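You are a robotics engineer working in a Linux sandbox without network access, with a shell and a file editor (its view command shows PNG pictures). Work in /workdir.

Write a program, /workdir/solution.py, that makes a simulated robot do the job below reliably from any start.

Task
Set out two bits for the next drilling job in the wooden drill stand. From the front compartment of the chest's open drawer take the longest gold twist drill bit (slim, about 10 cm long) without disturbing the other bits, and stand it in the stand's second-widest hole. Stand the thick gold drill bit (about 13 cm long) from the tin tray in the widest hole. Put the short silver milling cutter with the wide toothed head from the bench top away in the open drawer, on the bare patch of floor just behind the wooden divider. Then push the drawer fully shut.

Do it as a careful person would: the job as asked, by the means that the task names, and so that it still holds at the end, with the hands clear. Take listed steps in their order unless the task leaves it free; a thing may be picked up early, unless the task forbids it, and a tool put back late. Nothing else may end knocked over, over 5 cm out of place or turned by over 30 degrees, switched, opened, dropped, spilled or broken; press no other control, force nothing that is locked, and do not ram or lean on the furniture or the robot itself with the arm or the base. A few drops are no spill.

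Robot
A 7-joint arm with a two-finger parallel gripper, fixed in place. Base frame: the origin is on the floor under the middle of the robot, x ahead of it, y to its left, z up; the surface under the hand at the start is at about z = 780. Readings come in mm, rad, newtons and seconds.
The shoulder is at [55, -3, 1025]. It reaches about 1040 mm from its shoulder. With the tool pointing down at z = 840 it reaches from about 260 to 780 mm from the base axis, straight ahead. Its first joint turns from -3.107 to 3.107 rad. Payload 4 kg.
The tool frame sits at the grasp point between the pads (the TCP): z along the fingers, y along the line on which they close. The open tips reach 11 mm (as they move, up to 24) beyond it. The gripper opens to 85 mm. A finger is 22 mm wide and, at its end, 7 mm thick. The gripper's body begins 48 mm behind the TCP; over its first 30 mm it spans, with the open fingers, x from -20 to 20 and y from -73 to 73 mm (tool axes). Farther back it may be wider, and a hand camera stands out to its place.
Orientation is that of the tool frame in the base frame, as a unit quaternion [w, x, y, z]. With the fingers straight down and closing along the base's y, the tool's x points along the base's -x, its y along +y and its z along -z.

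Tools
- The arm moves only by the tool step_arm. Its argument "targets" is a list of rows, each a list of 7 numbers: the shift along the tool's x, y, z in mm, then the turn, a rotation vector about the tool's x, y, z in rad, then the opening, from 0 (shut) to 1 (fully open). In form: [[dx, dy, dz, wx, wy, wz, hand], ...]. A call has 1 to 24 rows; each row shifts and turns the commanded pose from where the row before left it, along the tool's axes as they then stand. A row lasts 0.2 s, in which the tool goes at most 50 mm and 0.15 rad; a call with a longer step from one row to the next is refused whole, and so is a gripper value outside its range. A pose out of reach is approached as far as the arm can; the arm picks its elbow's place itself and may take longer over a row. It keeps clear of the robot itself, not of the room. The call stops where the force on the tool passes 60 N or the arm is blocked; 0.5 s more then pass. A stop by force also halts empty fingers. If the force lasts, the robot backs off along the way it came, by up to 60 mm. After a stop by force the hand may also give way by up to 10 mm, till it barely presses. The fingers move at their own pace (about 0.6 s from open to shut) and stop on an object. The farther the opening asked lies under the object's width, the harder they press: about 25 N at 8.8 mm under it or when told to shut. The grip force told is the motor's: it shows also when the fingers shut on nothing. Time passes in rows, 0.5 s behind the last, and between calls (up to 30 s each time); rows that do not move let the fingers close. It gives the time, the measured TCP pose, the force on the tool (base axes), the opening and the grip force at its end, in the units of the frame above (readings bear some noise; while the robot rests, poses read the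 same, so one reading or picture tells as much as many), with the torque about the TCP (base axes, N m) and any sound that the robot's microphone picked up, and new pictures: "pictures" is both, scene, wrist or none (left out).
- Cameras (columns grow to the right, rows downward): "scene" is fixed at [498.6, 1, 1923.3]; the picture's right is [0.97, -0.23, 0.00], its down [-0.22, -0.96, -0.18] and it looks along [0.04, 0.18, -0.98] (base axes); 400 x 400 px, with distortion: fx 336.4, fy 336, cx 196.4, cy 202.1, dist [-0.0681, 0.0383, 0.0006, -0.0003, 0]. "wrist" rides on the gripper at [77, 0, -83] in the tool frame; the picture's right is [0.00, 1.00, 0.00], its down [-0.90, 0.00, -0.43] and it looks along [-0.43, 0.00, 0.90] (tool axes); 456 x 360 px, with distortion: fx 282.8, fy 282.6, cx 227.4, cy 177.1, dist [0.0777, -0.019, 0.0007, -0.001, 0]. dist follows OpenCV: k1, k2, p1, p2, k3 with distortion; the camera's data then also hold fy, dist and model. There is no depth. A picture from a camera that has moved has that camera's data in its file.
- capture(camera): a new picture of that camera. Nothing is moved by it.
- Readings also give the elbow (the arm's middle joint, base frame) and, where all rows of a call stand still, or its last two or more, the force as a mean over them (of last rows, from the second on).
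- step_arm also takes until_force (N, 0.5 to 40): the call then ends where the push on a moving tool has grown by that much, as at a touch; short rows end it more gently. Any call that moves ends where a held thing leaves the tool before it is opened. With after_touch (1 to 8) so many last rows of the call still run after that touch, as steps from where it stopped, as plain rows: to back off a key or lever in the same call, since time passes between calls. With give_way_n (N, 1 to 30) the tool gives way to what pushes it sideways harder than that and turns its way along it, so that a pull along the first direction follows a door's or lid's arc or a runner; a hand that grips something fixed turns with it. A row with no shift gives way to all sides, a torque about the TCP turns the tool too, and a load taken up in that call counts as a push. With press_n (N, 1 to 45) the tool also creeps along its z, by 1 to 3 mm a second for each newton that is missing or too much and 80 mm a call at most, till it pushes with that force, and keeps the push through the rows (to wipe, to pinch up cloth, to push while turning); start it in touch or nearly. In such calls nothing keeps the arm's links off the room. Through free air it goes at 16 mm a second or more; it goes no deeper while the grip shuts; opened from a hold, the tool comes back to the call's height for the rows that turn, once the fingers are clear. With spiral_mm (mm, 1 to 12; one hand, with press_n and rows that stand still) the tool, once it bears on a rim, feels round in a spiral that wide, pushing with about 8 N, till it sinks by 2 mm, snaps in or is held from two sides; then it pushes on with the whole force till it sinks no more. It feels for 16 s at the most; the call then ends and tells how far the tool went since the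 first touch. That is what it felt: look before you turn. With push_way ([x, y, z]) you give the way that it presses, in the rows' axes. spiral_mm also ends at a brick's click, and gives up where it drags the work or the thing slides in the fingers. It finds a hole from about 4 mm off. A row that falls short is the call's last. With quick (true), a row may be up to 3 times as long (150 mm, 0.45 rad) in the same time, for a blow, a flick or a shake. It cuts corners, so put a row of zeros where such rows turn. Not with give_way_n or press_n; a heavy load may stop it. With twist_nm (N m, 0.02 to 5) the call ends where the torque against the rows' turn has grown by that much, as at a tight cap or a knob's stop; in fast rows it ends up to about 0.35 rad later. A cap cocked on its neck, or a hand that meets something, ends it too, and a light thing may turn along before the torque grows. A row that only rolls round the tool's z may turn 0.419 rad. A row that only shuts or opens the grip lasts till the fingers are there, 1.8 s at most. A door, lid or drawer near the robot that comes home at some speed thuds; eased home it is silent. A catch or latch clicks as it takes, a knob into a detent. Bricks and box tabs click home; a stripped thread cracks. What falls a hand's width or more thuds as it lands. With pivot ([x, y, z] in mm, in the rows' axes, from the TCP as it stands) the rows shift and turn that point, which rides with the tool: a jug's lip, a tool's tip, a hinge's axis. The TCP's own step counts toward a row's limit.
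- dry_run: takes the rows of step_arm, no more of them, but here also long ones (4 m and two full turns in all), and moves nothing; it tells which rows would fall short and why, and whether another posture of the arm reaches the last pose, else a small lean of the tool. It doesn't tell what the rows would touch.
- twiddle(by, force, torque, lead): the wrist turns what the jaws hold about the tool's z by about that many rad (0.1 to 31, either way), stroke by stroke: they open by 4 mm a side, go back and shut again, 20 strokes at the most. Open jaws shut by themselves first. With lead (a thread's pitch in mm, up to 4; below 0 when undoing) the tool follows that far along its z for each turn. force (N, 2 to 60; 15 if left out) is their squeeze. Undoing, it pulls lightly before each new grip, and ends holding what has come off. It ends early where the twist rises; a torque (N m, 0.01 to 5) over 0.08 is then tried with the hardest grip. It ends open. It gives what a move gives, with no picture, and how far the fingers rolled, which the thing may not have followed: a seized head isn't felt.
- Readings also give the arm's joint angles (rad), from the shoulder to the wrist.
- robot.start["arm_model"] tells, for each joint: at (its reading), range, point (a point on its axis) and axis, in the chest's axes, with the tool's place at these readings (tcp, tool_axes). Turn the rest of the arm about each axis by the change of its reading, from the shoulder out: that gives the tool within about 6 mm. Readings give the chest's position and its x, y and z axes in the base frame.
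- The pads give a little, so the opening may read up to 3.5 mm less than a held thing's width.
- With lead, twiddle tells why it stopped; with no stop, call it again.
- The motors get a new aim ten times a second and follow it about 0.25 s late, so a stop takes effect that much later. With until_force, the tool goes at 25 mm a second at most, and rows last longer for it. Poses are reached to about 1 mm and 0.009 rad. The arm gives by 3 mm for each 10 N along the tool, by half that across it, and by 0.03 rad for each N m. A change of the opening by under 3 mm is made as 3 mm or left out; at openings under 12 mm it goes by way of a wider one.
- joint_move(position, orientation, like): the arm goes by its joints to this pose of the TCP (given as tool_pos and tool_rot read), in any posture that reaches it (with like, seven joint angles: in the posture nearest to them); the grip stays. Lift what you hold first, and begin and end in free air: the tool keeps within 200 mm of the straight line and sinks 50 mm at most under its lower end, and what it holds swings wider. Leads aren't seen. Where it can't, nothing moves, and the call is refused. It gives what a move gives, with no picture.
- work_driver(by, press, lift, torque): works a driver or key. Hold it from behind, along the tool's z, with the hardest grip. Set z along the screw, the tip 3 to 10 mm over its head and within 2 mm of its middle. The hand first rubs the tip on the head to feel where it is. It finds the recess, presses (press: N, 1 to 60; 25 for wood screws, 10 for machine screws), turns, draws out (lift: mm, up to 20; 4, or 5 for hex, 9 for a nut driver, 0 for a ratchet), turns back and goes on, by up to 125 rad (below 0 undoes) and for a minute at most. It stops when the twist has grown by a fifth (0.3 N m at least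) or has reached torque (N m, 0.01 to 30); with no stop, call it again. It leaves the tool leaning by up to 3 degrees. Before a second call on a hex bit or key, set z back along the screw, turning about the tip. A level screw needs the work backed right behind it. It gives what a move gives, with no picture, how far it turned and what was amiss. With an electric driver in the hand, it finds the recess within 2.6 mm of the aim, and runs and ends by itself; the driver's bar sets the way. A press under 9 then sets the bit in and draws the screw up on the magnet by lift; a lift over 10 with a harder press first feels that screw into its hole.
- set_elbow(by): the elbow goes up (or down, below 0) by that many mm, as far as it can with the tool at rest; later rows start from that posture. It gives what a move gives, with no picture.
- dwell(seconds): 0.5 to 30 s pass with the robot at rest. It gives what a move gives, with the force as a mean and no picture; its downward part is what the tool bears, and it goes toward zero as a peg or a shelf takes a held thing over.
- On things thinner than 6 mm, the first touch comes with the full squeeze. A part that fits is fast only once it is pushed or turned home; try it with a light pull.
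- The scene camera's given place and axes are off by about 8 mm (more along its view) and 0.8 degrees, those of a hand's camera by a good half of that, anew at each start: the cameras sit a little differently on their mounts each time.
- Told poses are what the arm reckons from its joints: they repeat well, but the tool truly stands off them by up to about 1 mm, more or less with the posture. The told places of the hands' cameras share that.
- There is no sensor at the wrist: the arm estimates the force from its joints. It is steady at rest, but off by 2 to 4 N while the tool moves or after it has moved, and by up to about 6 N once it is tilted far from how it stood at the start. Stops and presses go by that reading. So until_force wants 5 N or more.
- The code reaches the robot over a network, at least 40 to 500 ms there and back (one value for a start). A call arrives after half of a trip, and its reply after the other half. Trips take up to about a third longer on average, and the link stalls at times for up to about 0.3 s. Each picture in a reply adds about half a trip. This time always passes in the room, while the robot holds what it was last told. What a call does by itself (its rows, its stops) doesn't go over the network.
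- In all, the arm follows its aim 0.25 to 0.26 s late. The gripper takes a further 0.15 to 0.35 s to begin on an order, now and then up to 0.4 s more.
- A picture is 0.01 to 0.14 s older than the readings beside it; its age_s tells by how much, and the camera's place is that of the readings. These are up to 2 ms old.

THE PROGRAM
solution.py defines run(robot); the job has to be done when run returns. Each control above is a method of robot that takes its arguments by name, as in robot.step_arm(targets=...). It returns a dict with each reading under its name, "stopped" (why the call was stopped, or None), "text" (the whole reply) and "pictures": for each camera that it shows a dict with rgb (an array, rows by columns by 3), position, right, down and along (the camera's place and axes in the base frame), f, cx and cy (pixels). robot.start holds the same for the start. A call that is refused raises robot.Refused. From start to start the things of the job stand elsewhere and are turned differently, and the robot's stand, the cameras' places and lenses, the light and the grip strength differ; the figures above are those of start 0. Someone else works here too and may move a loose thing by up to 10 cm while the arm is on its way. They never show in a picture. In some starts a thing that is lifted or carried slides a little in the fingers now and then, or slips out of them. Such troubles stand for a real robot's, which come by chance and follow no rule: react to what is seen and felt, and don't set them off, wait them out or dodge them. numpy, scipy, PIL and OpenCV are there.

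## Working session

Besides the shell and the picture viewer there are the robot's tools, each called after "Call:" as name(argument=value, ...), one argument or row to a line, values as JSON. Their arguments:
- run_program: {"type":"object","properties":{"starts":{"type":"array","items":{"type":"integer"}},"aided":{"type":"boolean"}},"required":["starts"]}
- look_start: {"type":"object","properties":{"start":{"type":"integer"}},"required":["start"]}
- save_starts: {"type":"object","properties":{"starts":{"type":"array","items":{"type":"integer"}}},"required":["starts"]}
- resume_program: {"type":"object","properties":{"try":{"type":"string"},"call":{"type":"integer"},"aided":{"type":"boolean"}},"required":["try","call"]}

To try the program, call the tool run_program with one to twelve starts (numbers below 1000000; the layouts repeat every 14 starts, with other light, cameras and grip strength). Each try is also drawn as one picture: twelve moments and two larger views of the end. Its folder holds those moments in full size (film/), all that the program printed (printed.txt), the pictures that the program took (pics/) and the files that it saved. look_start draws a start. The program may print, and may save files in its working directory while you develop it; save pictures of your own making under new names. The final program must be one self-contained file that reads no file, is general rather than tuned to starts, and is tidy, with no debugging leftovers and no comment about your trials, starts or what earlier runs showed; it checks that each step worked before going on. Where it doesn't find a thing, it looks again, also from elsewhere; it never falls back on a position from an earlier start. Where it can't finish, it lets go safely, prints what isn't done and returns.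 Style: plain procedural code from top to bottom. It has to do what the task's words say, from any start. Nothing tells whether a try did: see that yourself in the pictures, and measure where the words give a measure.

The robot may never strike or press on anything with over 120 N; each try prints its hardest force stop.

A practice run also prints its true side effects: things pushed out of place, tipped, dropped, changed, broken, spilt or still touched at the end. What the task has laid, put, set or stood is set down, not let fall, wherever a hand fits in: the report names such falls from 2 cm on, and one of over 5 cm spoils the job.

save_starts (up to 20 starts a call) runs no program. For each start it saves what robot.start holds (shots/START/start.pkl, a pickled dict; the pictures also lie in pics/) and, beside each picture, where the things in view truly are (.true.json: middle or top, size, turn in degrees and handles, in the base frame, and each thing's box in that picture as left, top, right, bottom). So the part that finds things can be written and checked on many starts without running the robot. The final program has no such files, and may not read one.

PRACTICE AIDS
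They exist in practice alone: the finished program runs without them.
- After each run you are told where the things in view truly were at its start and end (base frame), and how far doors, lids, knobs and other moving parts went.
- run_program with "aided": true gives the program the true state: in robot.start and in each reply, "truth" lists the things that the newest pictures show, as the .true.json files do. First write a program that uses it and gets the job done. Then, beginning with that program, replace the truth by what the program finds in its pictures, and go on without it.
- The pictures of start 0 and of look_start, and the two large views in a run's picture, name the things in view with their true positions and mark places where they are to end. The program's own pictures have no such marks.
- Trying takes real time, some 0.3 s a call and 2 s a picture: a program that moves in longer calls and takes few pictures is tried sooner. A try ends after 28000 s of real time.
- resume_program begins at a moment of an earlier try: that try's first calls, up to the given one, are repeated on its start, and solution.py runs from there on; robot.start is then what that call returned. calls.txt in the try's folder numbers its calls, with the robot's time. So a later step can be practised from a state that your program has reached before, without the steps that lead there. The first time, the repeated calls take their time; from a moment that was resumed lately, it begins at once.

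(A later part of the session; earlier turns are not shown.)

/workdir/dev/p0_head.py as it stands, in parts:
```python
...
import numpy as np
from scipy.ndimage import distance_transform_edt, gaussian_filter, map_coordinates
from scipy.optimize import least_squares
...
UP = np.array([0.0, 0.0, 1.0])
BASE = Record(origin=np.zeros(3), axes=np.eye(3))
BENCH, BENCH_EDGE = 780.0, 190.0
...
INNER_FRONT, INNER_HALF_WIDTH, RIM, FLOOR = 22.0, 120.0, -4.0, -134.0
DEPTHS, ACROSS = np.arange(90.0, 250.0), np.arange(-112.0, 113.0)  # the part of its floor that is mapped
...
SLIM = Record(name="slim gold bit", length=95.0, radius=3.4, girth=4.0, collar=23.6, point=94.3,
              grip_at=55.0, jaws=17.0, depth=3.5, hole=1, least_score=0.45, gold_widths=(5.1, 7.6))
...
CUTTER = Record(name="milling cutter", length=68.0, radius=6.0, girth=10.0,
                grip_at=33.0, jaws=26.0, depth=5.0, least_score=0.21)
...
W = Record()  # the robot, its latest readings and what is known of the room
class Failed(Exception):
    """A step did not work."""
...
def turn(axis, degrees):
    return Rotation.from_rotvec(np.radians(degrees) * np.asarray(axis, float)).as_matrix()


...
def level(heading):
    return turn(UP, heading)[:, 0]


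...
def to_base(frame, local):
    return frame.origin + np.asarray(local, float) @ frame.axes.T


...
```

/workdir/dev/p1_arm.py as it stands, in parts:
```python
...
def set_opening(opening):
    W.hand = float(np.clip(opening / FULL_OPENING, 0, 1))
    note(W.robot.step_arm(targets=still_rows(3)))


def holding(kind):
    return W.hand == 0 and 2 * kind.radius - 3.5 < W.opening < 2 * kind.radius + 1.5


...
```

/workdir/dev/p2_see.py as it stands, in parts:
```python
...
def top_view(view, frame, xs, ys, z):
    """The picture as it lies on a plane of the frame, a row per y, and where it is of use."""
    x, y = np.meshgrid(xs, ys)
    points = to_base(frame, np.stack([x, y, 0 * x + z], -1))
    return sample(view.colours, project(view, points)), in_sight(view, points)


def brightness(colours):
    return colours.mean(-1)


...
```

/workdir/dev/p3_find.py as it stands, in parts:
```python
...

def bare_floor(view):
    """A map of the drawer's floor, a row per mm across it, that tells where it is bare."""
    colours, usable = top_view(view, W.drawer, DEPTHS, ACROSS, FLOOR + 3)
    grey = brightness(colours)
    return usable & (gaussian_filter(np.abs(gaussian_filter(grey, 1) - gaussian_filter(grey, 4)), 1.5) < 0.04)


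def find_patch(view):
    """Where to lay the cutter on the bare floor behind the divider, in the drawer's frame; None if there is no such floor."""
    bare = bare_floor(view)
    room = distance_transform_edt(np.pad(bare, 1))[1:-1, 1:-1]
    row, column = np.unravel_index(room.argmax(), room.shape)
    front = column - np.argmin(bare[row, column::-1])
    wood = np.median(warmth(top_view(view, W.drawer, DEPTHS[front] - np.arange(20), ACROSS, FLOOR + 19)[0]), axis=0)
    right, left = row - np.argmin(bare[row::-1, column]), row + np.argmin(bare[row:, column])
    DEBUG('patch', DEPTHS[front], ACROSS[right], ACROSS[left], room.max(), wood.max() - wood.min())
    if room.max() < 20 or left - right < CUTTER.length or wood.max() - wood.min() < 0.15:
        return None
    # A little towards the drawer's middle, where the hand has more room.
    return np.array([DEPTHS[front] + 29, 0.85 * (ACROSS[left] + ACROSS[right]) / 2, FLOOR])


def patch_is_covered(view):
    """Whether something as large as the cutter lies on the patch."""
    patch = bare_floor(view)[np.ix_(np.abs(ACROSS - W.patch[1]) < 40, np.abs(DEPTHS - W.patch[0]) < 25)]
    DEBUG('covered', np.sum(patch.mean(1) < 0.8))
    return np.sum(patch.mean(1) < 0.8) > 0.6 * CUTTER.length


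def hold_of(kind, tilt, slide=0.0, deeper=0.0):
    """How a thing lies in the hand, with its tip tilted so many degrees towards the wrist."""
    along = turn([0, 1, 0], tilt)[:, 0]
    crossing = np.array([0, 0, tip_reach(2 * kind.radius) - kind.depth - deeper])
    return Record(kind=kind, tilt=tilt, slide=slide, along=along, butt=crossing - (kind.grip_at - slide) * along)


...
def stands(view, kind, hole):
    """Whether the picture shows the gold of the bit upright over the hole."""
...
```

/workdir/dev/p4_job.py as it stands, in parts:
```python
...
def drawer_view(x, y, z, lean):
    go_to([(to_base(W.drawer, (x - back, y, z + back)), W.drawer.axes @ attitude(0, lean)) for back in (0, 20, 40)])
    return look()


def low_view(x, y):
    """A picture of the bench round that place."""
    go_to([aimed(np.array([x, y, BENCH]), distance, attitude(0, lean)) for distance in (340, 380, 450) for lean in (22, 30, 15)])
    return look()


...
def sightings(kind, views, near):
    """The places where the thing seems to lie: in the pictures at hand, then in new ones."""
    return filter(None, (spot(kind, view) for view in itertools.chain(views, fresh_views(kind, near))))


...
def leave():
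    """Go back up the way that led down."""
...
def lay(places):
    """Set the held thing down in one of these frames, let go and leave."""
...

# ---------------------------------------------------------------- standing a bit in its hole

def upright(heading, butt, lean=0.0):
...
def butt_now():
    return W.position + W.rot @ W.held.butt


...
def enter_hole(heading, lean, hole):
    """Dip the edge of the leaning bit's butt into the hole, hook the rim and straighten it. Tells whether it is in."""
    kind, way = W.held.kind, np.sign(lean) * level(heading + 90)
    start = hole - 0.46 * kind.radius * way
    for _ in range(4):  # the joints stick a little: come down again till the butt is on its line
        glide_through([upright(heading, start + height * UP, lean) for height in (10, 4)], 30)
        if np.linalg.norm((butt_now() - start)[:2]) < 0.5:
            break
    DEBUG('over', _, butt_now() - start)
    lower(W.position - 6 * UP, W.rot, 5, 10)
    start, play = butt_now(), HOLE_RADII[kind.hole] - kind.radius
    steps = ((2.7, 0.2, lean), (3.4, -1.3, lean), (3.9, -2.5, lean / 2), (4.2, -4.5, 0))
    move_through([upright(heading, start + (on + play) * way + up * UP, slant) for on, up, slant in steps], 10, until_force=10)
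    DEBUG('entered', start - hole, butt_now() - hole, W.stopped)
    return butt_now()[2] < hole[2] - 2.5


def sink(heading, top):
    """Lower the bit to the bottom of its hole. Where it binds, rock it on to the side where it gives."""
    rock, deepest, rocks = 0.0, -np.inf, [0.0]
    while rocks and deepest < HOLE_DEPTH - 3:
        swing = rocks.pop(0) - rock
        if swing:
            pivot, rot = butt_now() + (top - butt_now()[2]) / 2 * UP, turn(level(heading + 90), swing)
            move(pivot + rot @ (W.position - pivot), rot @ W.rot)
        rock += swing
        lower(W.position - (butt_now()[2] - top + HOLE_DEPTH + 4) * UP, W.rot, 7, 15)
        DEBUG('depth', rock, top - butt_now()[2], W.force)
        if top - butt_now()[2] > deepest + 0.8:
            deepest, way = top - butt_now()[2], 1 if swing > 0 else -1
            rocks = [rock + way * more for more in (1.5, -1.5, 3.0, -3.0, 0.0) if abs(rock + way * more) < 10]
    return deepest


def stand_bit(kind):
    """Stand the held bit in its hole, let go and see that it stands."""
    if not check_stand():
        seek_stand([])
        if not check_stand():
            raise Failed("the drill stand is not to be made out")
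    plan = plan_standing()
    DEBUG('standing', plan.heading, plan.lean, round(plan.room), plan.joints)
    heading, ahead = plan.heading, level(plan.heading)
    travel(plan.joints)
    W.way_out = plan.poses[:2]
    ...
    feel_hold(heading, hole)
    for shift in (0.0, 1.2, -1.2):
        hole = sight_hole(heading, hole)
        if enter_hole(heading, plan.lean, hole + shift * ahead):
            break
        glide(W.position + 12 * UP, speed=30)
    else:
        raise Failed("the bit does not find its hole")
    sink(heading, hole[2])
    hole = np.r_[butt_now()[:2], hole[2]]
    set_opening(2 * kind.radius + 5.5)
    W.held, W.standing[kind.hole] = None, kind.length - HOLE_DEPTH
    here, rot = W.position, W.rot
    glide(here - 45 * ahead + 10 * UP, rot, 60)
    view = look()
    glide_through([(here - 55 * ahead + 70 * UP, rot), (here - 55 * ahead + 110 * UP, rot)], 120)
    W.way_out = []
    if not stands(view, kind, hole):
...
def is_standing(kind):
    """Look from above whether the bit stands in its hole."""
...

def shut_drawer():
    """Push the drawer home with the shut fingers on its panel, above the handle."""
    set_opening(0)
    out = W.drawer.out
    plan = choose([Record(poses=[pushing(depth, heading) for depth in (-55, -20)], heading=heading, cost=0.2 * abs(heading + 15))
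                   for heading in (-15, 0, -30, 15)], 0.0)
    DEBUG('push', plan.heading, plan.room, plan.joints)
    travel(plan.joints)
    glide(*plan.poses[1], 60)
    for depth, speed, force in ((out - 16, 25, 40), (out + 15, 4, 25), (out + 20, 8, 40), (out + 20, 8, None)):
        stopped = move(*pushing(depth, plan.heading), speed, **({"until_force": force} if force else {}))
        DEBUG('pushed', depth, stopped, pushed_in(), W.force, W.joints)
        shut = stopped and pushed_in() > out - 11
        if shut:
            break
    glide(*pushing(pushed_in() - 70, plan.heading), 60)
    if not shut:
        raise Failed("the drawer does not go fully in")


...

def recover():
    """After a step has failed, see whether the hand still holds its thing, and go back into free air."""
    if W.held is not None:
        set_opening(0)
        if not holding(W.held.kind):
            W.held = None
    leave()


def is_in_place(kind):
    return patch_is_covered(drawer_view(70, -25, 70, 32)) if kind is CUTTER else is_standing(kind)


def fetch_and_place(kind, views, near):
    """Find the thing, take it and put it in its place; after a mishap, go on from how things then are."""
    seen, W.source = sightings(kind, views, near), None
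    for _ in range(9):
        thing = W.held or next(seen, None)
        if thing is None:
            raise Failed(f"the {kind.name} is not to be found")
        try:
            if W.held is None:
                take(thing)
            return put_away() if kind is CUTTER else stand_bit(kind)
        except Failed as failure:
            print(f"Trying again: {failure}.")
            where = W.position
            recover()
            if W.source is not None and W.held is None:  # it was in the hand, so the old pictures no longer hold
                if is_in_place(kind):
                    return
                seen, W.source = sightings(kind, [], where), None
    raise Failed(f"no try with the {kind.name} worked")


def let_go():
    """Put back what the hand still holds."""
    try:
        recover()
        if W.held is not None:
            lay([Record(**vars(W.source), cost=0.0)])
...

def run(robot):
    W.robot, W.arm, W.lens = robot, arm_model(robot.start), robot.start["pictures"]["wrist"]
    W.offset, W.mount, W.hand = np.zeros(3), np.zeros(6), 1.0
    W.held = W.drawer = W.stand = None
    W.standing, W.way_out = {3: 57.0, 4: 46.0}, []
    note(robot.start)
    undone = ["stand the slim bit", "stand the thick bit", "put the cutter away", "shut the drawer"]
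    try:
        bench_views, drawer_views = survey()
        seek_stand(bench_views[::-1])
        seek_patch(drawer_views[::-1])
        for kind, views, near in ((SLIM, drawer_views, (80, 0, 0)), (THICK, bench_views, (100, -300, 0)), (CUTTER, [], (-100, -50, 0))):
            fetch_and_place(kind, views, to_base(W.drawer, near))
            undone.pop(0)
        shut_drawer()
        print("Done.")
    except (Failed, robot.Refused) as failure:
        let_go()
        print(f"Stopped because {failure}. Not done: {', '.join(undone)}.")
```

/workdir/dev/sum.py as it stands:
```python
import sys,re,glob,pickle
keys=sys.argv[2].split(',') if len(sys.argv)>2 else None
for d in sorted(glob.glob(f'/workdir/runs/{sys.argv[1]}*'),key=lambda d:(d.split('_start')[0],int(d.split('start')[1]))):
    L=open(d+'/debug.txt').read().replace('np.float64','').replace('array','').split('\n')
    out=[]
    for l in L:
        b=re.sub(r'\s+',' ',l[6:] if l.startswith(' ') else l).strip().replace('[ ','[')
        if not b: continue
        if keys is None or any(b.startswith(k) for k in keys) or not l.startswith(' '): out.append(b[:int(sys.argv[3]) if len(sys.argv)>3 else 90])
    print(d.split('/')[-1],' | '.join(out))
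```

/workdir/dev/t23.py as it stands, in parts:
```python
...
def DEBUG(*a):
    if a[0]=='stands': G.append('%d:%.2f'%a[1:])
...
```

View /workdir/dev/tmp.png

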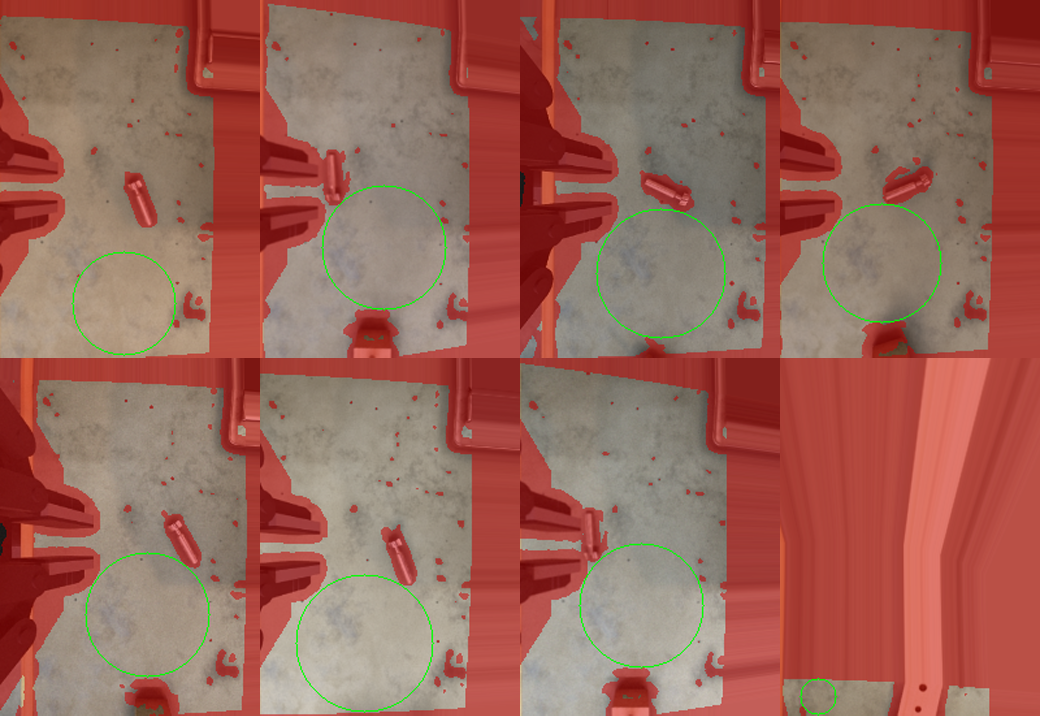

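```bash
cd /workdir; python3 - <<'E'
p='dev/p0_head.py'; s=open(p).read()
s=s.replace("from scipy.ndimage import distance_transform_edt,","from scipy.ndimage import binary_closing, distance_transform_edt,")
open(p,'w').write(s)
p='dev/p3_find.py'; s=open(p).read()
old=s[s.index("def bare_floor(view):"):s.index("    front = column - np.argmin")]
new='''def is_bare(colours, usable):
    """A map that tells where a top view shows an even surface."""
    grey = brightness(colours)
    return usable & (gaussian_filter(np.abs(gaussian_filter(grey, 1) - gaussian_filter(grey, 4)), 1.5) < 0.04)


def widest_gap(bare):
    """Row, column and radius of the largest circle that is bare on the map."""
    room = distance_transform_edt(np.pad(bare, 1))[1:-1, 1:-1]
    return *np.unravel_index(room.argmax(), room.shape), room.max()


def bare_floor(view):
    """A map of the drawer's floor, a row per mm across it, that tells where it is bare."""
    return is_bare(*top_view(view, W.drawer, DEPTHS, ACROSS, FLOOR + 3))


def find_patch(view):
    """Where to lay the cutter on the bare floor behind the divider, in the drawer's frame; None if there is no such floor."""
    bare = bare_floor(view)
    row, column, radius = widest_gap(bare)
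'''
s=s.replace(old,new).replace("ACROSS[left], room.max(), wood","ACROSS[left], radius, wood").replace("if room.max() < 20 or left","if radius < 20 or left")
open(p,'w').write(s)

p='dev/p4_job.py'; s=open(p).read()
s=s.replace('''# ---------------------------------------------------------------- standing a bit in its hole
''','''def set_aside():
    """Lay the held thing on a bare part of the bench, to be gripped anew."""
    kind, (front, middle) = W.held.kind, W.drawer.origin[:2]
    xs, ys = np.arange(BENCH_EDGE + 50, front + 20, 2.0), middle + np.arange(-400, -40, 2.0)
    bare = is_bare(*top_view(low_view(front - 90, middle - 200), BASE, xs, ys, BENCH))
    row, column, radius = widest_gap(binary_closing(bare, iterations=3))  # specks of dirt don't count
    DEBUG('aside', xs[column], ys[row], 2 * radius)
    if 2 * radius < kind.length / 2:
        raise Failed("there is no bare spot on the bench")
    place = np.array([xs[column], ys[row], BENCH + kind.radius])
    lay([Record(kind=kind, origin=place, axes=turn(UP, heading), cost=0.0) for heading in (0, -45, 45, -90, 90)])


# ---------------------------------------------------------------- standing a bit in its hole
''')
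s=s.replace('''def stand_bit(kind):
    """Stand the held bit in its hole, let go and see that it stands."""
''','''def stand_bit():
    """Stand the held bit in its hole, let go and see that it stands."""
    kind = W.held.kind
''')
old=s[s.index("def recover():"):s.index("def run(robot):")]
new='''def recover():
    """After a step has failed, see whether the hand still holds its thing, and go back into free air."""
    for tries_left in (1, 0):
        if W.held is not None:
            set_opening(0)
            W.held = W.held if holding(W.held.kind) else None
        try:
            return leave()
        except Failed:
            if not tries_left:
                raise


def worked(step, *arguments):
    """Take a step. Where it fails, say so and get ready for another try."""
    try:
        step(*arguments)
    except Failed as failure:
        print(f"A try failed because {failure}.")
        recover()
        return False
    return True


def is_in_place(kind):
    return patch_is_covered(drawer_view(70, -25, 70, 32)) if kind is CUTTER else is_standing(kind)


def fetch_and_place(kind, views, near):
    """Find the thing, take it and put it in its place; after a mishap, go on from how things then are."""
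    seen, place = sightings(kind, views, near), put_away if kind is CUTTER else stand_bit
    for _ in range(9):
        thing, W.source = next(seen, None), None
        if thing is None:
            raise Failed(f"the {kind.name} is not to be found")
        worked(take, thing)
        if any(W.held is not None and worked(place) for _ in range(2)):
            return
        if W.held is not None and not worked(set_aside) and W.held is not None:
            break
        if W.source is not None:  # it was in the hand, so the old pictures no longer hold
            seen = sightings(kind, [], W.position)
            if is_in_place(kind):
                return
    raise Failed(f"no try with the {kind.name} worked")


def let_go():
    """Put back what the hand still holds."""
    try:
        recover()
        if W.held is not None:
            lay([Record(**vars(W.source), cost=0.0)])
    except (Failed, W.robot.Refused) as failure:
        print(f"The hand could not get clear: {failure}.")


'''
s=s.replace(old,new)
s=s.replace("""        shut_drawer()
        print("Done.")""","""        if not worked(shut_drawer):
            shut_drawer()
        print("Done.")""")
open(p,'w').write(s)
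E
grep -n "def shut_drawer" -A22 dev/p4_job.py | head -5; python3 dev/sum.py 032 pushed 100 | cut -c1-330 | head -3
```

```text
470:def shut_drawer():
471-    """Push the drawer home with the shut fingers on its panel, above the handle."""
472-    set_opening(0)
473-    out = W.drawer.out
474-    plan = choose([Record(poses=[pushing(depth, heading) for depth in (-55, -20)], heading=heading, cost=0.2 * abs(heading + 15))
032_start200 pushed 217.5 False 211.2 [-14.6 -1.1 -1.4] [0.95 0.39 0.38 1.66 1.13 0.7 -1.67] | pushed 248.5 True 231.49 [-7.6 -0.4 -2.2] [0.95 0.44 0.4 1.63 1.16 0.68 -1.71] | Done.
032_start201 pushed 217.5 False 212.87 [-14.5 -1.9 4.4] [1.29 0.55 0.84 1.55 0.72 0.61 -1.42] | pushed 248.5 True 231.45 [-8. -0.2 2.4] [1.28 0.59 0.87 1.54 0.74 0.56 -1.46] | Done.
032_start202 Trying again: the arm has no room there. | Trying again: the arm has no room there. | Trying again: the arm has no room there. | Trying again: the arm has no room there. | Trying again: the arm has no room there. | Trying again: the arm has no room there. | Trying again: the arm has no room there. | Trying again: th
```

```bash
cd /workdir; cat > dev/x4.py <<'E'

# ---- DEV: slides in the fingers, things that are elsewhere than believed
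_last_look,_hold_in,_feel_hold,_spot,_seek_stand=last_look,hold_in,feel_hold,spot,seek_stand
ONCE=set(); LIE=[0]; RNG=[None]
def first(*k):
    if RNG[0] is None: RNG[0]=np.random.default_rng(int(W.robot.start['pictures']['wrist']['rgb'].sum()))
    new=k not in ONCE; ONCE.add(k); return new
def pm(a,b): return RNG[0].choice([-1,1])*RNG[0].uniform(a,b)
def last_look(thing):
    t=_last_look(thing)
    if first('l',t.kind.name):
        s,d=pm(3,9),pm(3,6 if t.kind is SLIM else 12); sys._getframe(1).f_locals['style'].lean+=d; LIE[0]=d
        t=Record(kind=t.kind,origin=to_base(t,(s,0,0)),axes=t.axes); DEBUG('INJECT grip',t.kind.name,s,d)
    return t
def hold_in(thing,style):
    h=_hold_in(thing,Record(**{**vars(style),'lean':style.lean-LIE[0]})); LIE[0]=0; return h
def feel_hold(*a):
    _feel_hold(*a)
    if first('f',W.held.kind.name):
        s,d=pm(1,4),pm(0,3); h=hold_of(W.held.kind,W.held.tilt+d,W.held.slide+s); h0=hold_of(W.held.kind,W.held.tilt,W.held.slide)
        h.butt+=W.held.butt-h0.butt; W.held=h; DEBUG('INJECT late',s,d)
def spot(kind,view):
    t=_spot(kind,view)
    if t is not None and kind is not SLIM and first('s',kind.name):
        d=RNG[0].uniform(50,100)*level(RNG[0].uniform(100,260)); t.origin=t.origin+d; t.axes=turn(UP,pm(0,40))@t.axes; DEBUG('INJECT move',d)
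    return t
def seek_stand(views):
    _seek_stand(views)
    if first('st'):
        d=RNG[0].uniform(50,100)*level(RNG[0].uniform(0,180)); W.stand=Record(origin=W.stand.origin+d,axes=turn(UP,pm(0,40))@W.stand.axes); DEBUG('INJECT stand',d)
E
dev/build.sh p0_head.py p1_arm.py p2_see.py p3_find.py p4_job.py dbg.py x4.py
```

```text
1628 ../solution.py
```

Call:
run_program(
  starts=[6,10,0,3,9],
  aided=true,
)

```text
start 6: the program ran to its end; ended at 381 s after 187 calls; force stops 0; side effects: none; picture: runs/033_start6/film.png
truly, at the start (base frame, mm): 6.8 mm twist drill bit middle [556.0, 211.0, 1015.0], turned -42.0 degrees; 8 mm hole of the drill stand top [360.0, 418.0, 790.0], turned 169.0 degrees; used 10 mm twist drill bit middle [584.0, -162.0, 789.0], turned -84.0 degrees; 10 mm hole of the drill stand top [330.0, 423.0, 790.0], turned 169.0 degrees; T-slot mill middle [409.0, 100.0, 788.0], turned 100.0 degrees; drill drawer middle [639.0, 150.0, 1051.0], slid to 232.0 (shut 0.0, open 285.0); 9 mm twist drill bit middle [573.0, 239.0, 1015.0], turned -22.0 degrees; 5.5 mm twist drill bit middle [568.0, 234.0, 1008.0], turned 9.0 degrees; 3.5 mm twist drill bit middle [566.0, 215.0, 1007.0], turned 10.0 degrees; 4.5 mm twist drill bit middle [568.0, 266.0, 1007.0], turned 1.0 degrees; 5.5 mm twist drill bit middle [569.0, 250.0, 1008.0], turned 4.0 degrees; 5.5 mm twist drill bit middle [570.0, 228.0, 1008.0], turned 9.0 degrees; 3.5 mm twist drill bit middle [566.0, 200.0, 1007.0], turned 11.0 degrees; centre drill middle [597.0, 210.0, 1010.0], turned 11.0 degrees; 5 mm twist drill bit middle [419.0, 406.0, 833.0], turned 117.0 degrees
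truly, at the end (base frame, mm): 6.8 mm twist drill bit middle [363.0, 427.0, 837.0], turned 97.0 degrees; 8 mm hole of the drill stand top [363.0, 426.0, 790.0], turned 165.0 degrees; used 10 mm twist drill bit middle [334.0, 433.0, 856.0], turned 161.0 degrees; 10 mm hole of the drill stand top [334.0, 433.0, 790.0], turned 165.0 degrees; drill drawer middle [871.0, 150.0, 1051.0], slid to 0.0 (shut 0.0, open 285.0); hand tool drawer middle [871.0, 150.0, 1198.0], slid to 0.0 (shut 0.0, open 285.0); ear defenders middle [900.0, 150.0, 1346.0], turned -75.0 degrees; odds and ends drawer middle [869.0, 150.0, 874.0], slid to 0.0 (shut 0.0, open 285.0); centre punch middle [600.0, 20.0, 785.0], turned -22.0 degrees; left eye shield middle [754.0, -223.0, 995.0], turned to -0.0 degrees (shut 0.0, open 95.0); digital caliper middle [620.0, 445.0, 784.0], turned -90.0 degrees
truly, parts that move: drill drawer slides from 0 (shut) to 285 (open) mm: 232 at the start, -0 to 232 on the way, 0 at the end; parts scale tare button slides from 0 (shut) to 2 (open) mm: -0 at the start, -0 to -0 on the way, -0 at the end; caliper slider slides from 0 (shut) to 140 (open) mm: 0 at the start, 0 to 0 on the way, 0 at the end; 3-8 mm drill case lid turns from 0 (shut) to 150 (open) degrees: -0 at the start, -0 to -0 on the way, -0 at the end; left eye shield turns from 0 (shut) to 95 (open) degrees: -0 at the start, -0 to -0 on the way, -0 at the end; left tool rest slides from 0 (shut) to 14 (open) mm: 0 at the start, 0 to 0 on the way, 0 at the end; left tool rest knob turns from 0 (shut) to 90 (open) degrees: 0 at the start, 0 to 0 on the way, 0 at the end; grinder switch turns from -7 (shut) to 7 (open) degrees: -7 at the start, -7 to -7 on the way, -7 at the end
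A try failed because the bit does not find its hole.
A try failed because the milling cutter is not where it seemed to be.
Done.

start 10: the program ran to its end; ended at 369 s after 169 calls; force stops 0; side effects: none; picture: runs/033_start10/film.png
truly, at the start (base frame, mm): 6.8 mm twist drill bit middle [556.0, 161.0, 1015.0], turned -42.0 degrees; 8 mm hole of the drill stand top [380.0, 320.0, 790.0], turned -90.0 degrees; used 10 mm twist drill bit middle [584.0, -212.0, 789.0], turned -84.0 degrees; 10 mm hole of the drill stand top [380.0, 290.0, 790.0], turned -90.0 degrees; T-slot mill middle [348.0, 51.0, 788.0], turned -97.0 degrees; drill drawer middle [639.0, 100.0, 1051.0], slid to 232.0 (shut 0.0, open 285.0); corner rounding mill middle [568.0, 109.0, 1012.0], turned 11.0 degrees; end mill middle [580.0, 125.0, 1010.0], turned 10.0 degrees; 5.5 mm twist drill bit middle [570.0, 178.0, 1008.0], turned 9.0 degrees; 9 mm twist drill bit middle [573.0, 189.0, 1015.0], turned -22.0 degrees; 5.5 mm twist drill bit middle [569.0, 200.0, 1008.0], turned 4.0 degrees; centre drill middle [597.0, 160.0, 1010.0], turned 11.0 degrees; 4.5 mm twist drill bit middle [568.0, 216.0, 1007.0], turned 1.0 degrees; wooden tube middle [618.0, 78.0, 1016.0], turned 34.0 degrees; roughing end mill middle [688.0, 129.0, 1010.0], turned 1.0 degrees; roughing end mill middle [692.0, 150.0, 1010.0], turned 1.0 degrees
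truly, at the end (base frame, mm): 6.8 mm twist drill bit middle [378.0, 313.0, 837.0], turned 130.0 degrees; 8 mm hole of the drill stand top [379.0, 312.0, 790.0], turned -91.0 degrees; used 10 mm twist drill bit middle [379.0, 282.0, 856.0], turned -93.0 degrees; 10 mm hole of the drill stand top [379.0, 282.0, 790.0], turned -91.0 degrees; drill drawer middle [871.0, 100.0, 1051.0], slid to 0.0 (shut 0.0, open 285.0); hand tool drawer middle [871.0, 100.0, 1198.0], slid to 0.0 (shut 0.0, open 285.0); ear defenders middle [900.0, 100.0, 1346.0], turned -75.0 degrees; odds and ends drawer middle [869.0, 100.0, 874.0], slid to 0.0 (shut 0.0, open 285.0); centre punch middle [600.0, -30.0, 785.0], turned -22.0 degrees; left eye shield middle [754.0, -273.0, 995.0], turned to -0.0 degrees (shut 0.0, open 95.0); digital caliper middle [620.0, 395.0, 784.0], turned -90.0 degrees
truly, parts that move: drill drawer slides from 0 (shut) to 285 (open) mm: 232 at the start, -0 to 232 on the way, 0 at the end; parts scale tare button slides from 0 (shut) to 2 (open) mm: -0 at the start, -0 to -0 on the way, -0 at the end; caliper slider slides from 0 (shut) to 140 (open) mm: 0 at the start, 0 to 0 on the way, 0 at the end; left eye shield turns from 0 (shut) to 95 (open) degrees: -0 at the start, -0 to -0 on the way, -0 at the end; left tool rest slides from 0 (shut) to 14 (open) mm: 0 at the start, 0 to 0 on the way, 0 at the end; left tool rest knob turns from 0 (shut) to 90 (open) degrees: 0 at the start, 0 to 0 on the way, 0 at the end; 3-7 mm drill case lid turns from 0 (shut) to 150 (open) degrees: -0 at the start, -0 to -0 on the way, -0 at the end; 3-8 mm drill case lid turns from 0 (shut) to 150 (open) degrees: -0 at the start, -0 to -0 on the way, -0 at the end
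A try failed because the hole is not where it was expected.
Done.

start 0: the program ran to its end; ended at 216 s after 133 calls; force stops 0; side effects: none; picture: runs/033_start0/film.png
truly, at the start (base frame, mm): 6.8 mm twist drill bit middle [556.0, 261.0, 1015.0], turned -42.0 degrees; 8 mm hole of the drill stand top [402.0, 415.0, 790.0], turned -77.0 degrees; used 10 mm twist drill bit middle [584.0, -112.0, 789.0], turned -84.0 degrees; 10 mm hole of the drill stand top [408.0, 385.0, 790.0], turned -77.0 degrees; T-slot mill middle [337.0, 145.0, 788.0], turned -55.0 degrees; drill drawer back compartment top [672.0, 172.0, 1005.0], turned -90.0 degrees; drill drawer middle [639.0, 200.0, 1051.0], slid to 232.0 (shut 0.0, open 285.0); thread tap middle [556.0, 96.0, 1010.0], turned -4.0 degrees; spotting drill middle [548.0, 126.0, 1009.0], turned 4.0 degrees; end mill middle [562.0, 115.0, 1007.0], turned 8.0 degrees; spotting drill middle [567.0, 137.0, 1009.0], turned -1.0 degrees; stub drill bit middle [560.0, 162.0, 1013.0], turned 7.0 degrees; thread tap middle [593.0, 105.0, 1007.0], turned 9.0 degrees; transfer punch middle [571.0, 151.0, 1006.0], turned -171.0 degrees; thread tap middle [592.0, 115.0, 1007.0], turned 9.0 degrees; centre drill middle [599.0, 100.0, 1007.0], turned 5.0 degrees
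truly, at the end (base frame, mm): 6.8 mm twist drill bit middle [381.0, 405.0, 823.0], turned -2.0 degrees; 8 mm hole of the drill stand top [401.0, 415.0, 790.0], turned -77.0 degrees; used 10 mm twist drill bit middle [584.0, -112.0, 789.0], turned -84.0 degrees; 10 mm hole of the drill stand top [408.0, 386.0, 790.0], turned -77.0 degrees; T-slot mill middle [337.0, 145.0, 788.0], turned -55.0 degrees; drill drawer back compartment top [672.0, 172.0, 1005.0], turned -90.0 degrees; drill drawer middle [639.0, 200.0, 1051.0], slid to 232.0 (shut 0.0, open 285.0); 4 mm twist drill bit middle [381.0, 503.0, 827.0], turned -169.0 degrees; 5 mm twist drill bit middle [388.0, 473.0, 833.0], turned -134.0 degrees; drill stand middle [395.0, 444.0, 800.0], turned -77.0 degrees; flat steel bar middle [485.0, 700.0, 782.0], turned -85.0 degrees; 4.5 mm twist drill bit middle [568.0, 316.0, 1007.0], turned 1.0 degrees; 3.5 mm twist drill bit middle [566.0, 311.0, 1007.0], turned 1.0 degrees; 5 mm twist drill bit middle [567.0, 307.0, 1007.0], turned 1.0 degrees; caliper slider middle [629.0, 562.0, 787.0], slid to 0.0 (shut 0.0, open 140.0); 5.5 mm twist drill bit middle [569.0, 300.0, 1008.0], turned 4.0 degrees
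truly, parts that move: drill drawer slides from 0 (shut) to 285 (open) mm: 232 at the start, 232 to 232 on the way, 232 at the end; caliper slider slides from 0 (shut) to 140 (open) mm: 0 at the start, 0 to 0 on the way, 0 at the end; parts scale tare button slides from 0 (shut) to 2 (open) mm: -0 at the start, -0 to -0 on the way, -0 at the end
A try failed because the bit does not stand in its hole.
A try failed because the arm has no room there.
Stopped because the slim gold bit is not to be found. Not done: stand the slim bit, stand the thick bit, put the cutter away, shut the drawer.

start 3: the program ran to its end; ended at 411 s after 215 calls; force stops 0; side effects: none; picture: runs/033_start3/film.png
truly, at the start (base frame, mm): 6.8 mm twist drill bit middle [556.0, 311.0, 1015.0], turned -42.0 degrees; 8 mm hole of the drill stand top [380.0, 470.0, 790.0], turned -90.0 degrees; used 10 mm twist drill bit middle [584.0, -62.0, 789.0], turned -84.0 degrees; 10 mm hole of the drill stand top [380.0, 440.0, 790.0], turned -90.0 degrees; T-slot mill middle [395.0, 179.0, 788.0], turned 60.0 degrees; drill drawer back compartment top [672.0, 222.0, 1005.0], turned -90.0 degrees; drill drawer middle [639.0, 250.0, 1051.0], slid to 232.0 (shut 0.0, open 285.0); 9 mm twist drill bit middle [573.0, 339.0, 1015.0], turned -22.0 degrees; 3.5 mm twist drill bit middle [566.0, 315.0, 1007.0], turned 10.0 degrees; 5.5 mm twist drill bit middle [568.0, 334.0, 1008.0], turned 9.0 degrees; 3.5 mm twist drill bit middle [566.0, 361.0, 1007.0], turned 1.0 degrees; 5 mm twist drill bit middle [567.0, 357.0, 1007.0], turned 1.0 degrees; 3.5 mm twist drill bit middle [566.0, 300.0, 1007.0], turned 11.0 degrees; 5.5 mm twist drill bit middle [570.0, 328.0, 1008.0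], turned 9.0 degrees; 5.5 mm twist drill bit middle [569.0, 350.0, 1008.0], turned 4.0 degrees; 4.5 mm twist drill bit middle [568.0, 366.0, 1007.0], turned 1.0 degrees
truly, at the end (base frame, mm): 8 mm hole of the drill stand top [381.0, 474.0, 790.0], turned -90.0 degrees; used 10 mm twist drill bit middle [306.0, 423.0, 806.0], turned -157.0 degrees; 10 mm hole of the drill stand top [381.0, 444.0, 790.0], turned -90.0 degrees; T-slot mill middle [395.0, 179.0, 788.0], turned 60.0 degrees; drill drawer back compartment top [672.0, 222.0, 1005.0], turned -90.0 degrees; drill drawer middle [639.0, 250.0, 1051.0], slid to 232.0 (shut 0.0, open 285.0); spotting drill middle [548.0, 176.0, 1009.0], turned 4.0 degrees; centre finder middle [547.0, 141.0, 1007.0], turned -7.0 degrees; stub drill bit middle [560.0, 212.0, 1013.0], turned 7.0 degrees; thread tap middle [556.0, 146.0, 1010.0], turned -4.0 degrees; 4 mm twist drill bit middle [558.0, 236.0, 1010.0], turned 22.0 degrees; end mill middle [562.0, 165.0, 1007.0], turned 8.0 degrees; spotting drill middle [567.0, 187.0, 1009.0], turned -1.0 degrees; reamer middle [566.0, 228.0, 1008.0], turned 15.0 degrees; transfer punch middle [571.0, 201.0, 1006.0], turned -171.0 degrees; 3 mm twist drill bit middle [555.0, 283.0, 1006.0], turned 11.0 degrees
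truly, parts that move: drill drawer slides from 0 (shut) to 285 (open) mm: 232 at the start, 232 to 232 on the way, 232 at the end; caliper slider slides from 0 (shut) to 140 (open) mm: 0 at the start, 0 to 0 on the way, 0 at the end; left eye shield turns from 0 (shut) to 95 (open) degrees: -0 at the start, -0 to -0 on the way, -0 at the end; left tool rest slides from 0 (shut) to 14 (open) mm: 0 at the start, 0 to 0 on the way, 0 at the end; left tool rest knob turns from 0 (shut) to 90 (open) degrees: 0 at the start, 0 to 0 on the way, 0 at the end
ifted in the fingers.
A try failed because the thick gold bit slipped out.
A try failed because the bit does not stand in its hole.
A try failed because the arm has no room there.
A try failed because the arm has no room there.
A try failed because the arm has no room there.
Stopped because the thick gold bit is not to be found. Not done: stand the thick bit, put the cutter away, shut the drawer.

start 9: the program ran to its end; ended at 377 s after 202 calls; force stops 0; side effects: none; picture: runs/033_start9/film.png
truly, at the start (base frame, mm): 6.8 mm twist drill bit middle [556.0, 311.0, 1015.0], turned -42.0 degrees; 8 mm hole of the drill stand top [398.0, 528.0, 790.0], turned 73.0 degrees; used 10 mm twist drill bit middle [584.0, -62.0, 789.0], turned -84.0 degrees; 10 mm hole of the drill stand top [407.0, 556.0, 790.0], turned 73.0 degrees; T-slot mill middle [393.0, 190.0, 788.0], turned -23.0 degrees; drill drawer back compartment top [672.0, 222.0, 1005.0], turned -90.0 degrees; drill drawer middle [639.0, 250.0, 1051.0], slid to 232.0 (shut 0.0, open 285.0); 3 mm twist drill bit middle [544.0, 245.0, 1009.0], turned 11.0 degrees; 3.5 mm twist drill bit middle [545.0, 241.0, 1007.0], turned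 27.0 degrees
truly, at the end (base frame, mm): 6.8 mm twist drill bit middle [398.0, 532.0, 837.0], turned 170.0 degrees; 8 mm hole of the drill stand top [400.0, 531.0, 790.0], turned 72.0 degrees; used 10 mm twist drill bit middle [409.0, 560.0, 856.0], turned 77.0 degrees; 10 mm hole of the drill stand top [409.0, 560.0, 790.0], turned 72.0 degrees; drill drawer middle [871.0, 250.0, 1051.0], slid to 0.0 (shut 0.0, open 285.0); hand tool drawer middle [871.0, 250.0, 1198.0], slid to 0.0 (shut 0.0, open 285.0); ear defenders middle [900.0, 250.0, 1346.0], turned -75.0 degrees; odds and ends drawer middle [869.0, 250.0, 874.0], slid to 0.0 (shut 0.0, open 285.0); centre punch middle [600.0, 120.0, 785.0], turned -22.0 degrees; left eye shield middle [754.0, -123.0, 995.0], turned to -0.0 degrees (shut 0.0, open 95.0); digital caliper middle [620.0, 545.0, 784.0], turned -90.0 degrees
truly, parts that move: drill drawer slides from 0 (shut) to 285 (open) mm: 232 at the start, -0 to 232 on the way, 0 at the end; parts scale tare button slides from 0 (shut) to 2 (open) mm: -0 at the start, -0 to -0 on the way, -0 at the end; caliper slider slides from 0 (shut) to 140 (open) mm: 0 at the start, 0 to 0 on the way, 0 at the end; left eye shield turns from 0 (shut) to 95 (open) degrees: -0 at the start, -0 to -0 on the way, -0 at the end; hand tool drawer slides from 0 (shut) to 285 (open) mm: 0 at the start, 0 to 0 on the way, 0 at the end; odds and ends drawer slides from 0 (shut) to 285 (open) mm: 0 at the start, 0 to 0 on the way, 0 at the end
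A try failed because the bit does not find its hole.
A try failed because the bit does not find its hole.
Done.
```

```bash
cd /workdir; for s in 0 3; do echo == $s; grep -v "recognise\|gold \|shank\|  plan\|fit [12]" runs/033_start$s/debug.txt | sed -n '/INJECT grip/,$p' | cut -c1-150 | sed 's/  */ /g' | head -75; done
```

```text
== 0
== 3
```

```bash
cd /workdir; for s in 0 3; do echo == $s; grep "INJECT\|hold\|butt\|hole\|entered\|depth\|stands\|try\|STOP\|SOUND\|aside\|over" runs/033_start$s/debug.txt | cut -c1-130 | sed 's/  */ /g' | head -75; done
```

```text
== 0
 31 INJECT stand [47.97 53.8 0. ]
 48 INJECT grip slim gold bit 8.73 -4.0
 63 hold [284.5 176.5] [15.87 -7.65 -0.09] [ 0.28 -0.18 -0.13 1.13] 13.12
 71 hole [-0.61 0.07] 4.25 1.0
 73 butt -1.0 3.93
 76 hold [285.5 175.5 304.44] [15.95 -8.12 -0.35] [-0.42 0.7 0.11 -0.51 -0.22] 13.12
 76 hold [285.5 176.14 304.44] [16.05 -8.16 -0.26] [-0.37 0.53 0.09 -0.37 -0.17] 13.12
 77 INJECT late -2.46 -1.88
 79 hole [ 0.01 -0.09] 4.29 1.0
 81 over 0 [-0.02 -0.25 4.16]
 85 entered [-0.29 -1.99 -2.04] [ 1.84 2.71 -2.41] None
 88 hole [-0.06 0.06] 4.25 1.0
 93 over 3 [0.7 0.33 3.58]
 97 entered [ 0.43 -1.21 -1.92] [ 2.2 3.24 -2.63] None
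 98 depth 0.0 6.16 [ 3. -2.2 1.4]
 100 depth -1.5 8.27 [ 2.7 -1.9 2.8]
 102 depth -3.0 7.99 [ 4. -1.7 1.3]
 104 depth 0.0 8.49 [ 2.6 -0.5 1.4]
 106 depth -4.5 8.42 [ 3.4 -2.5 1. ]
 108 depth 1.5 9.04 [ 3.7 -2.2 -0.4]
 110 depth -1.5 9.16 [ 2.4 -1.6 0.3]
 112 depth -3.0 8.98 [ 3.9 -2.4 0.8]
 114 depth 0.0 9.69 [ 3.5 -2.8 -0.7]
 116 depth -4.5 9.52 [ 1.8 -2.3 -1.5]
 118 depth 1.5 10.91 [ 3.2 -0.7 -0.3]
 120 depth 3.0 11.81 [ 3.7 -1. -0.5]
 122 depth 4.5 12.58 [ 5.1 -0.2 -1.4]
 124 depth 1.5 12.68 [ 3.7 -2.9 -0.3]
 126 depth 0.0 12.78 [ 3.7 -2.2 -0.3]
 128 depth 3.0 15.01 [ 2.7 -2.2 -0.6]
 130 depth 4.5 16.58 [ 2.3 -1.8 0.2]
 132 depth 6.0 17.89 [ 3.6 -2.5 -0.2]
 134 depth 7.5 19.7 [ 1.9 -1.8 0.9]
 136 depth 9.0 21.94 [ 2.6 -0.8 -0.3]
 138 depth 7.5 23.82 [ 3. -1.3 0.6]
 140 depth 6.0 25.13 [ 2.9 -1.9 1.9]
 143 depth 4.5 33.9 [-0.6 -1.9 5.4]
 149 stands 20 0.0
A try failed because the bit does not stand in its hole.
 152 stands 20 0.0
A try failed because the arm has no room there.
== 3
 32 INJECT stand [-8.11 85.4 0. ]
 51 INJECT grip slim gold bit -8.35 3.99
 66 hold [280.5 140.5] [8.67 9.25 0.15] [-0.4 0.27 0.22 -1.06] 11.19
 73 hole [-0.06 -0.58] 4.32 0.92
 75 butt -1.0 4.88
 79 hold [280.5 141.5 307.36] [ 8.94 10.2 0.89] [-0.56 -1. -0.07 1.27 0.63] 11.19
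 79 hold [280.5 141.05 307.36] [ 8.84 10.22 0.83] [-0.61 -0.89 -0.05 1.18 0.58] 11.19
 80 INJECT late 3.75 2.79
 82 hole [0.16 0.18] 4.26 1.0
 84 over 0 [0.19 0.22 3.59]
 88 entered [-1.18 -1.23 -2.03] [ 1.63 3.72 -6.43] None
 90 depth 0.0 26.35 [1.7 0. 0. ]
 92 depth -1.5 26.43 [ 2.1 -0.4 0.1]
 95 depth 1.5 26.38 [2.3 0.1 1.9]
 97 depth -3.0 26.34 [ 3. -0.1 1.3]
 99 depth 3.0 25.89 [ 2.4 -0.1 1. ]
 101 depth 0.0 26.39 [ 2.1 -0.2 1. ]
 106 stands 20 1.0
 106 INJECT move [-65.23 -67.33 0. ]
 135 INJECT grip thick gold bit -3.91 -8.05
 155 hold [254.5 67.5] [24.42 8.9 -0.02] [ 0.03 -0.01 -0.02 1.93] 10.01
 169 hole [ 1.13 -0.5 ] 5.34 1.0
 171 butt 11.0 2.13
 174 hold [254.5 67.5 301.42] [17.87 3.7 -2.34] [ 2.02 1.39 0.12 -3.35 -1.38] 10.01
 174 hold [254.5 67.48 301.42] [17.87 3.71 -2.35] [ 2.02 1.39 0.12 -3.35 -1.38] 10.01
A try failed because the bit has shifted in the fingers.
 189 hold [257.5 78.5] [24.26 6.14 0.03] [-0.06 0.02 0.04 -0.08] 10.01
 202 hole [ 1. -0.23] 5.29 1.0
 204 butt 10.25 1.94
 207 hold [257.5 80.5 302.86] [18.04 -0.55 -3.35] [ 2.27 2.59 0.22 -4.79 -2.05] 10.01
 207 hold [257.5 78.54 302.86] [17.81 -0.42 -3.57] [ 2.01 3.05 0.28 -5.1 -2.28] 10.01
A try failed because the bit has shifted in the fingers.
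 222 aside 330.0 -59.42 82.22
 226 STOP stopped in row 3: the held thing left the tool; the commanded pose is now the measured one [332.1 -59.68 919.38]
 226 SOUND heard: thud
A try failed because the thick gold bit slipped out.
 237 stands 20 0.0
 276 hold [266.5 67.5] [ 9.59 1.1 -0.01] [ 0.02 -0.01 -0.01 0.02] 9.56
 289 hole [ 0.39 -1.01] 5.29 0.92
 291 butt 4.25 3.65
 295 hold [270.5 67.5 330.86] [6.06 0.45 0.57] [-0.78 -0.48 0.01 0.81 0.5 ] 9.56
 295 hold [270.5 67.48 330.86] [6.06 0.45 0.57] [-0.78 -0.48 0.01 0.81 0.49] 9.56
 296 INJECT late -3.45 -2.04
 298 hole [ 0.02 -0.07] 5.32 0.75
 300 over 0 [ 0.29 -0.01 3.88]
 304 entered [-0.4 2.09 -1.74] [ 1.46 -2.3 -3.79] None
 305 depth 0.0 3.77 [ 3.4 -1.4 0.8]
 307 depth -1.5 3.64 [ 3. -1.9 0.6]
 309 depth 1.5 3.62 [ 2.7 -1.9 0.8]
 311 depth -3.0 3.44 [ 3.4 -0.3 0.7]
 313 depth 3.0 3.99 [ 2.5 -1.9 1.3]
 315 depth 0.0 3.85 [ 2.4 -1.5 0.7]
 321 stands 20 0.0
A try failed because the bit does not stand in its hole.
 331 stands 20 0.0
A try failed because the arm has no room there.
A try failed because the arm has no room there.
A try failed because the arm has no room there.
```

```bash
cd /workdir; for r in 029 030 032 033; do for f in runs/${r}_*/debug.txt; do grep -h "entered\|depth" $f | sed 's/  */ /g; s/\[ /[/g' | awk -v n=${f:5:13} 'BEGIN{printf "%s",n} /entered/{gsub(/[\[\]]/," "); printf " | E %s>%s%s",$5,$8,($9=="None"?"":"*"); k=0} /depth/{k++; if(k<5) printf " %.0f",$4} END{print ""}'; done; done
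```

```text
029_start11/d | E -1.88>-6.64 30 | E 0.22>-4.17 30
029_start12/d | E -2.59>-7.51 30 | E 0.16>-6.64 30
029_start13/d | E -1.39>-6.6 30 | E 0.17>-4.34 5 5 10 8
029_start5/de | E -1.93>-6.62 30 | E 0.2>-4.26 30
029_start6/de | E -2.07>-6. 30 | E 0.77>-5.84 24 30
029_start7/de | E -1.42>-6.41 30 | E -0.19>-3.97 30
029_start8/de | E -1.49>-6.22 30 | E 0.51>-6.31 30
029_start9/de | E -1.85>-6.69 30 | E 2.67>-1.5 | E 2.73>-2.3 | E 2.19>-2.37 | E 0.52>-4.94 6 6 15 14
030_start100/ | E -2.85>-6.98 30 | E 0.08>-7.28 30
030_start101/ | E -2.19>-5.89 30 | E 0.19>-6.9 30
030_start102/ | E -2.32>-6.65 30 | E -0.07>-4.76 30
030_start103/ | E -2.36>-6.62 30 | E 0.12>-4.45 30
030_start104/ | E -1.87>-6.99 30 | E 0.45>-6.24 30
030_start105/ | E -2.11>-6.72 30 | E 0.17>-3.66 30
030_start106/ | E -2.61>-5.91 30 | E -0.07>-6.82 30
030_start107/ | E -1.43>-6.23 30 | E 0.69>-6.98 30
030_start108/ | E -1.26>-6.57 30 | E -0.15>-6.38 30
030_start8/de | E -2.05>-6.83 30 | E -0.18>-5.76 30
032_start200/ | E -2.17>-6.25 30 | E -0.18>-6.02 30
032_start201/ | E -1.57>-5.44 30 | E -0.1>-6.45 30
032_start202/ | E -1.69>-6.17 30
032_start203/ | E -1.68>-6.25 30 | E 0.63>-4.03 30
032_start204/ | E -1.01>-5.37 30 | E -0.1>-6.77 30
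032_start205/ | E -2.26>-7.17 30 | E -0.7>-7.17 14 30
032_start206/ | E -2.49>-6.79 30
032_start207/ | E -2.21>-6.29 30 | E 0.21>-6.43 30
033_start0/de | E -2.04>-2.41 | E -1.92>-2.63 6 8 8 8
033_start10/d | E 3.16>3.16 | E 3.64>-0.87 | E -2.47>-7.08 30 | E -1.02>-6.56 9 32
033_start3/de | E -2.03>-6.43 26 26 26 26 | E -1.74>-3.79 4 4 4 3
033_start6/de | E -2.04>-7. 27 | E 3.19>2.21 | E 3.23>2.23* | E 2.04>-2.11 | E 0.28>-5.9 30
033_start9/de | E -2.16>-2.29 | E -1.99>-2.13 | E -2.04>-1.96 | E -2.05>-6.58 30 | E 2.96>-1.67 | E 3.48>-1.17 | E 3.22>-1.55 | E 0.42>-4.38 30
```

```bash
cd /workdir; python3 - <<'E'
p='dev/p4_job.py'; s=open(p).read()
s=s.replace("    return butt_now()[2] < hole[2] - 2.5\n","    return butt_now()[2] < start[2] - 3\n")
s=s.replace("""    sink(heading, hole[2])
""","""    if sink(heading, hole[2]) < 8:
        raise Failed("the bit does not go down its hole")
""")
s=s.replace('''"""Lower the bit to the bottom of its hole. Where it binds, rock it on to the side where it gives."""''','''"""Lower the bit to the bottom of its hole; where it binds, rock it to the side where it gives. Gives its depth."""''')
open(p,'w').write(s)
E
grep -h "INJECT\|try\|hole \[" runs/033_start10/debug.txt runs/033_start6/debug.txt | cut -c1-100 | sed 's/  */ /g' | head -50; grep -n "recognise mill\|last look" runs/033_start6/debug.txt | cut -c1-120 | tail
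```

```text
 33 INJECT stand [54.16 33.34 0. ]
 51 INJECT grip slim gold bit 8.7 5.29
 84 hole [-0.56 0.14] 4.2 1.0
 91 INJECT late 3.67 -2.23
 93 hole [ 0.34 -0.07] 4.23 0.79
 103 hole [-0.31 -0.05] 4.1 0.79
 115 hole [ 2.26 -2.2 ] 3.33 0.62
A try failed because the hole is not where it was expected.
 148 hole [-0.19 0.01] 4.13 0.79
 157 hole [-0.07 -0.29] 4.34 0.79
 171 INJECT move [-78.87 -33.39 0. ]
 203 INJECT grip thick gold bit -6.0 -6.3
 246 hole [ 0.16 -0.63] 5.38 1.0
 252 INJECT late -1.26 2.29
 255 hole [-0.4 0.07] 5.35 1.0
 285 INJECT move [-40.58 -44.61 0. ]
 310 INJECT grip milling cutter 7.7 11.72
 31 INJECT stand [52.08 66.3 0. ]
 49 INJECT grip slim gold bit -7.54 -5.16
 69 hole [-0.52 -0.05] 4.27 1.0
 75 INJECT late 2.99 -1.57
 77 hole [-0.2 0.02] 4.29 1.0
 93 INJECT move [-61.9 7.87 0. ]
 125 INJECT grip thick gold bit 8.81 5.03
 155 hole [-0.7 0.3] 5.22 1.0
 161 INJECT late 2.62 -2.02
 163 hole [-0.1 0.02] 5.28 0.79
 172 hole [1.01 1.23] 5.22 1.0
 185 hole [0.54 1.45] 5.23 0.79
A try failed because the bit does not find its hole.
 209 hole [-0.85 0.32] 5.35 0.71
 217 hole [ 0.3 -0.48] 5.3 0.92
 241 INJECT move [-35.31 77.21 0. ]
A try failed because the milling cutter is not where it seemed to be.
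 317 INJECT grip milling cutter 5.23 -6.41
84:  248 recognise milling cutter 0.03 [406.58 120.84 788.  ]
86:  254 recognise milling cutter 0.04 [293.95 462.05 788.  ]
87:  264 recognise milling cutter 0.12 [413.66  79.63 788.  ]
88:  270 recognise milling cutter 0.13 [ 500.34 -347.03  788.  ]
89:  286 recognise milling cutter 0.07 [487.59 687.58 788.  ]
90:  290 recognise milling cutter 0.05 [479.93 647.26 788.  ]
91:  297 recognise milling cutter 0.06 [411.25 102.49 788.  ]
92:  305 recognise milling cutter 0.35 [414.84 106.16 788.  ]
94:  312 recognise milling cutter 0.43 [411.95 104.01 788.  ]
95:  317 last look 0.43 [7.1  1.35 0.  ] 6.0
```

```bash
cd /workdir; dev/build.sh p0_head.py p1_arm.py p2_see.py p3_find.py p4_job.py dbg.py x4.py
```

```text
1629 ../solution.py
```

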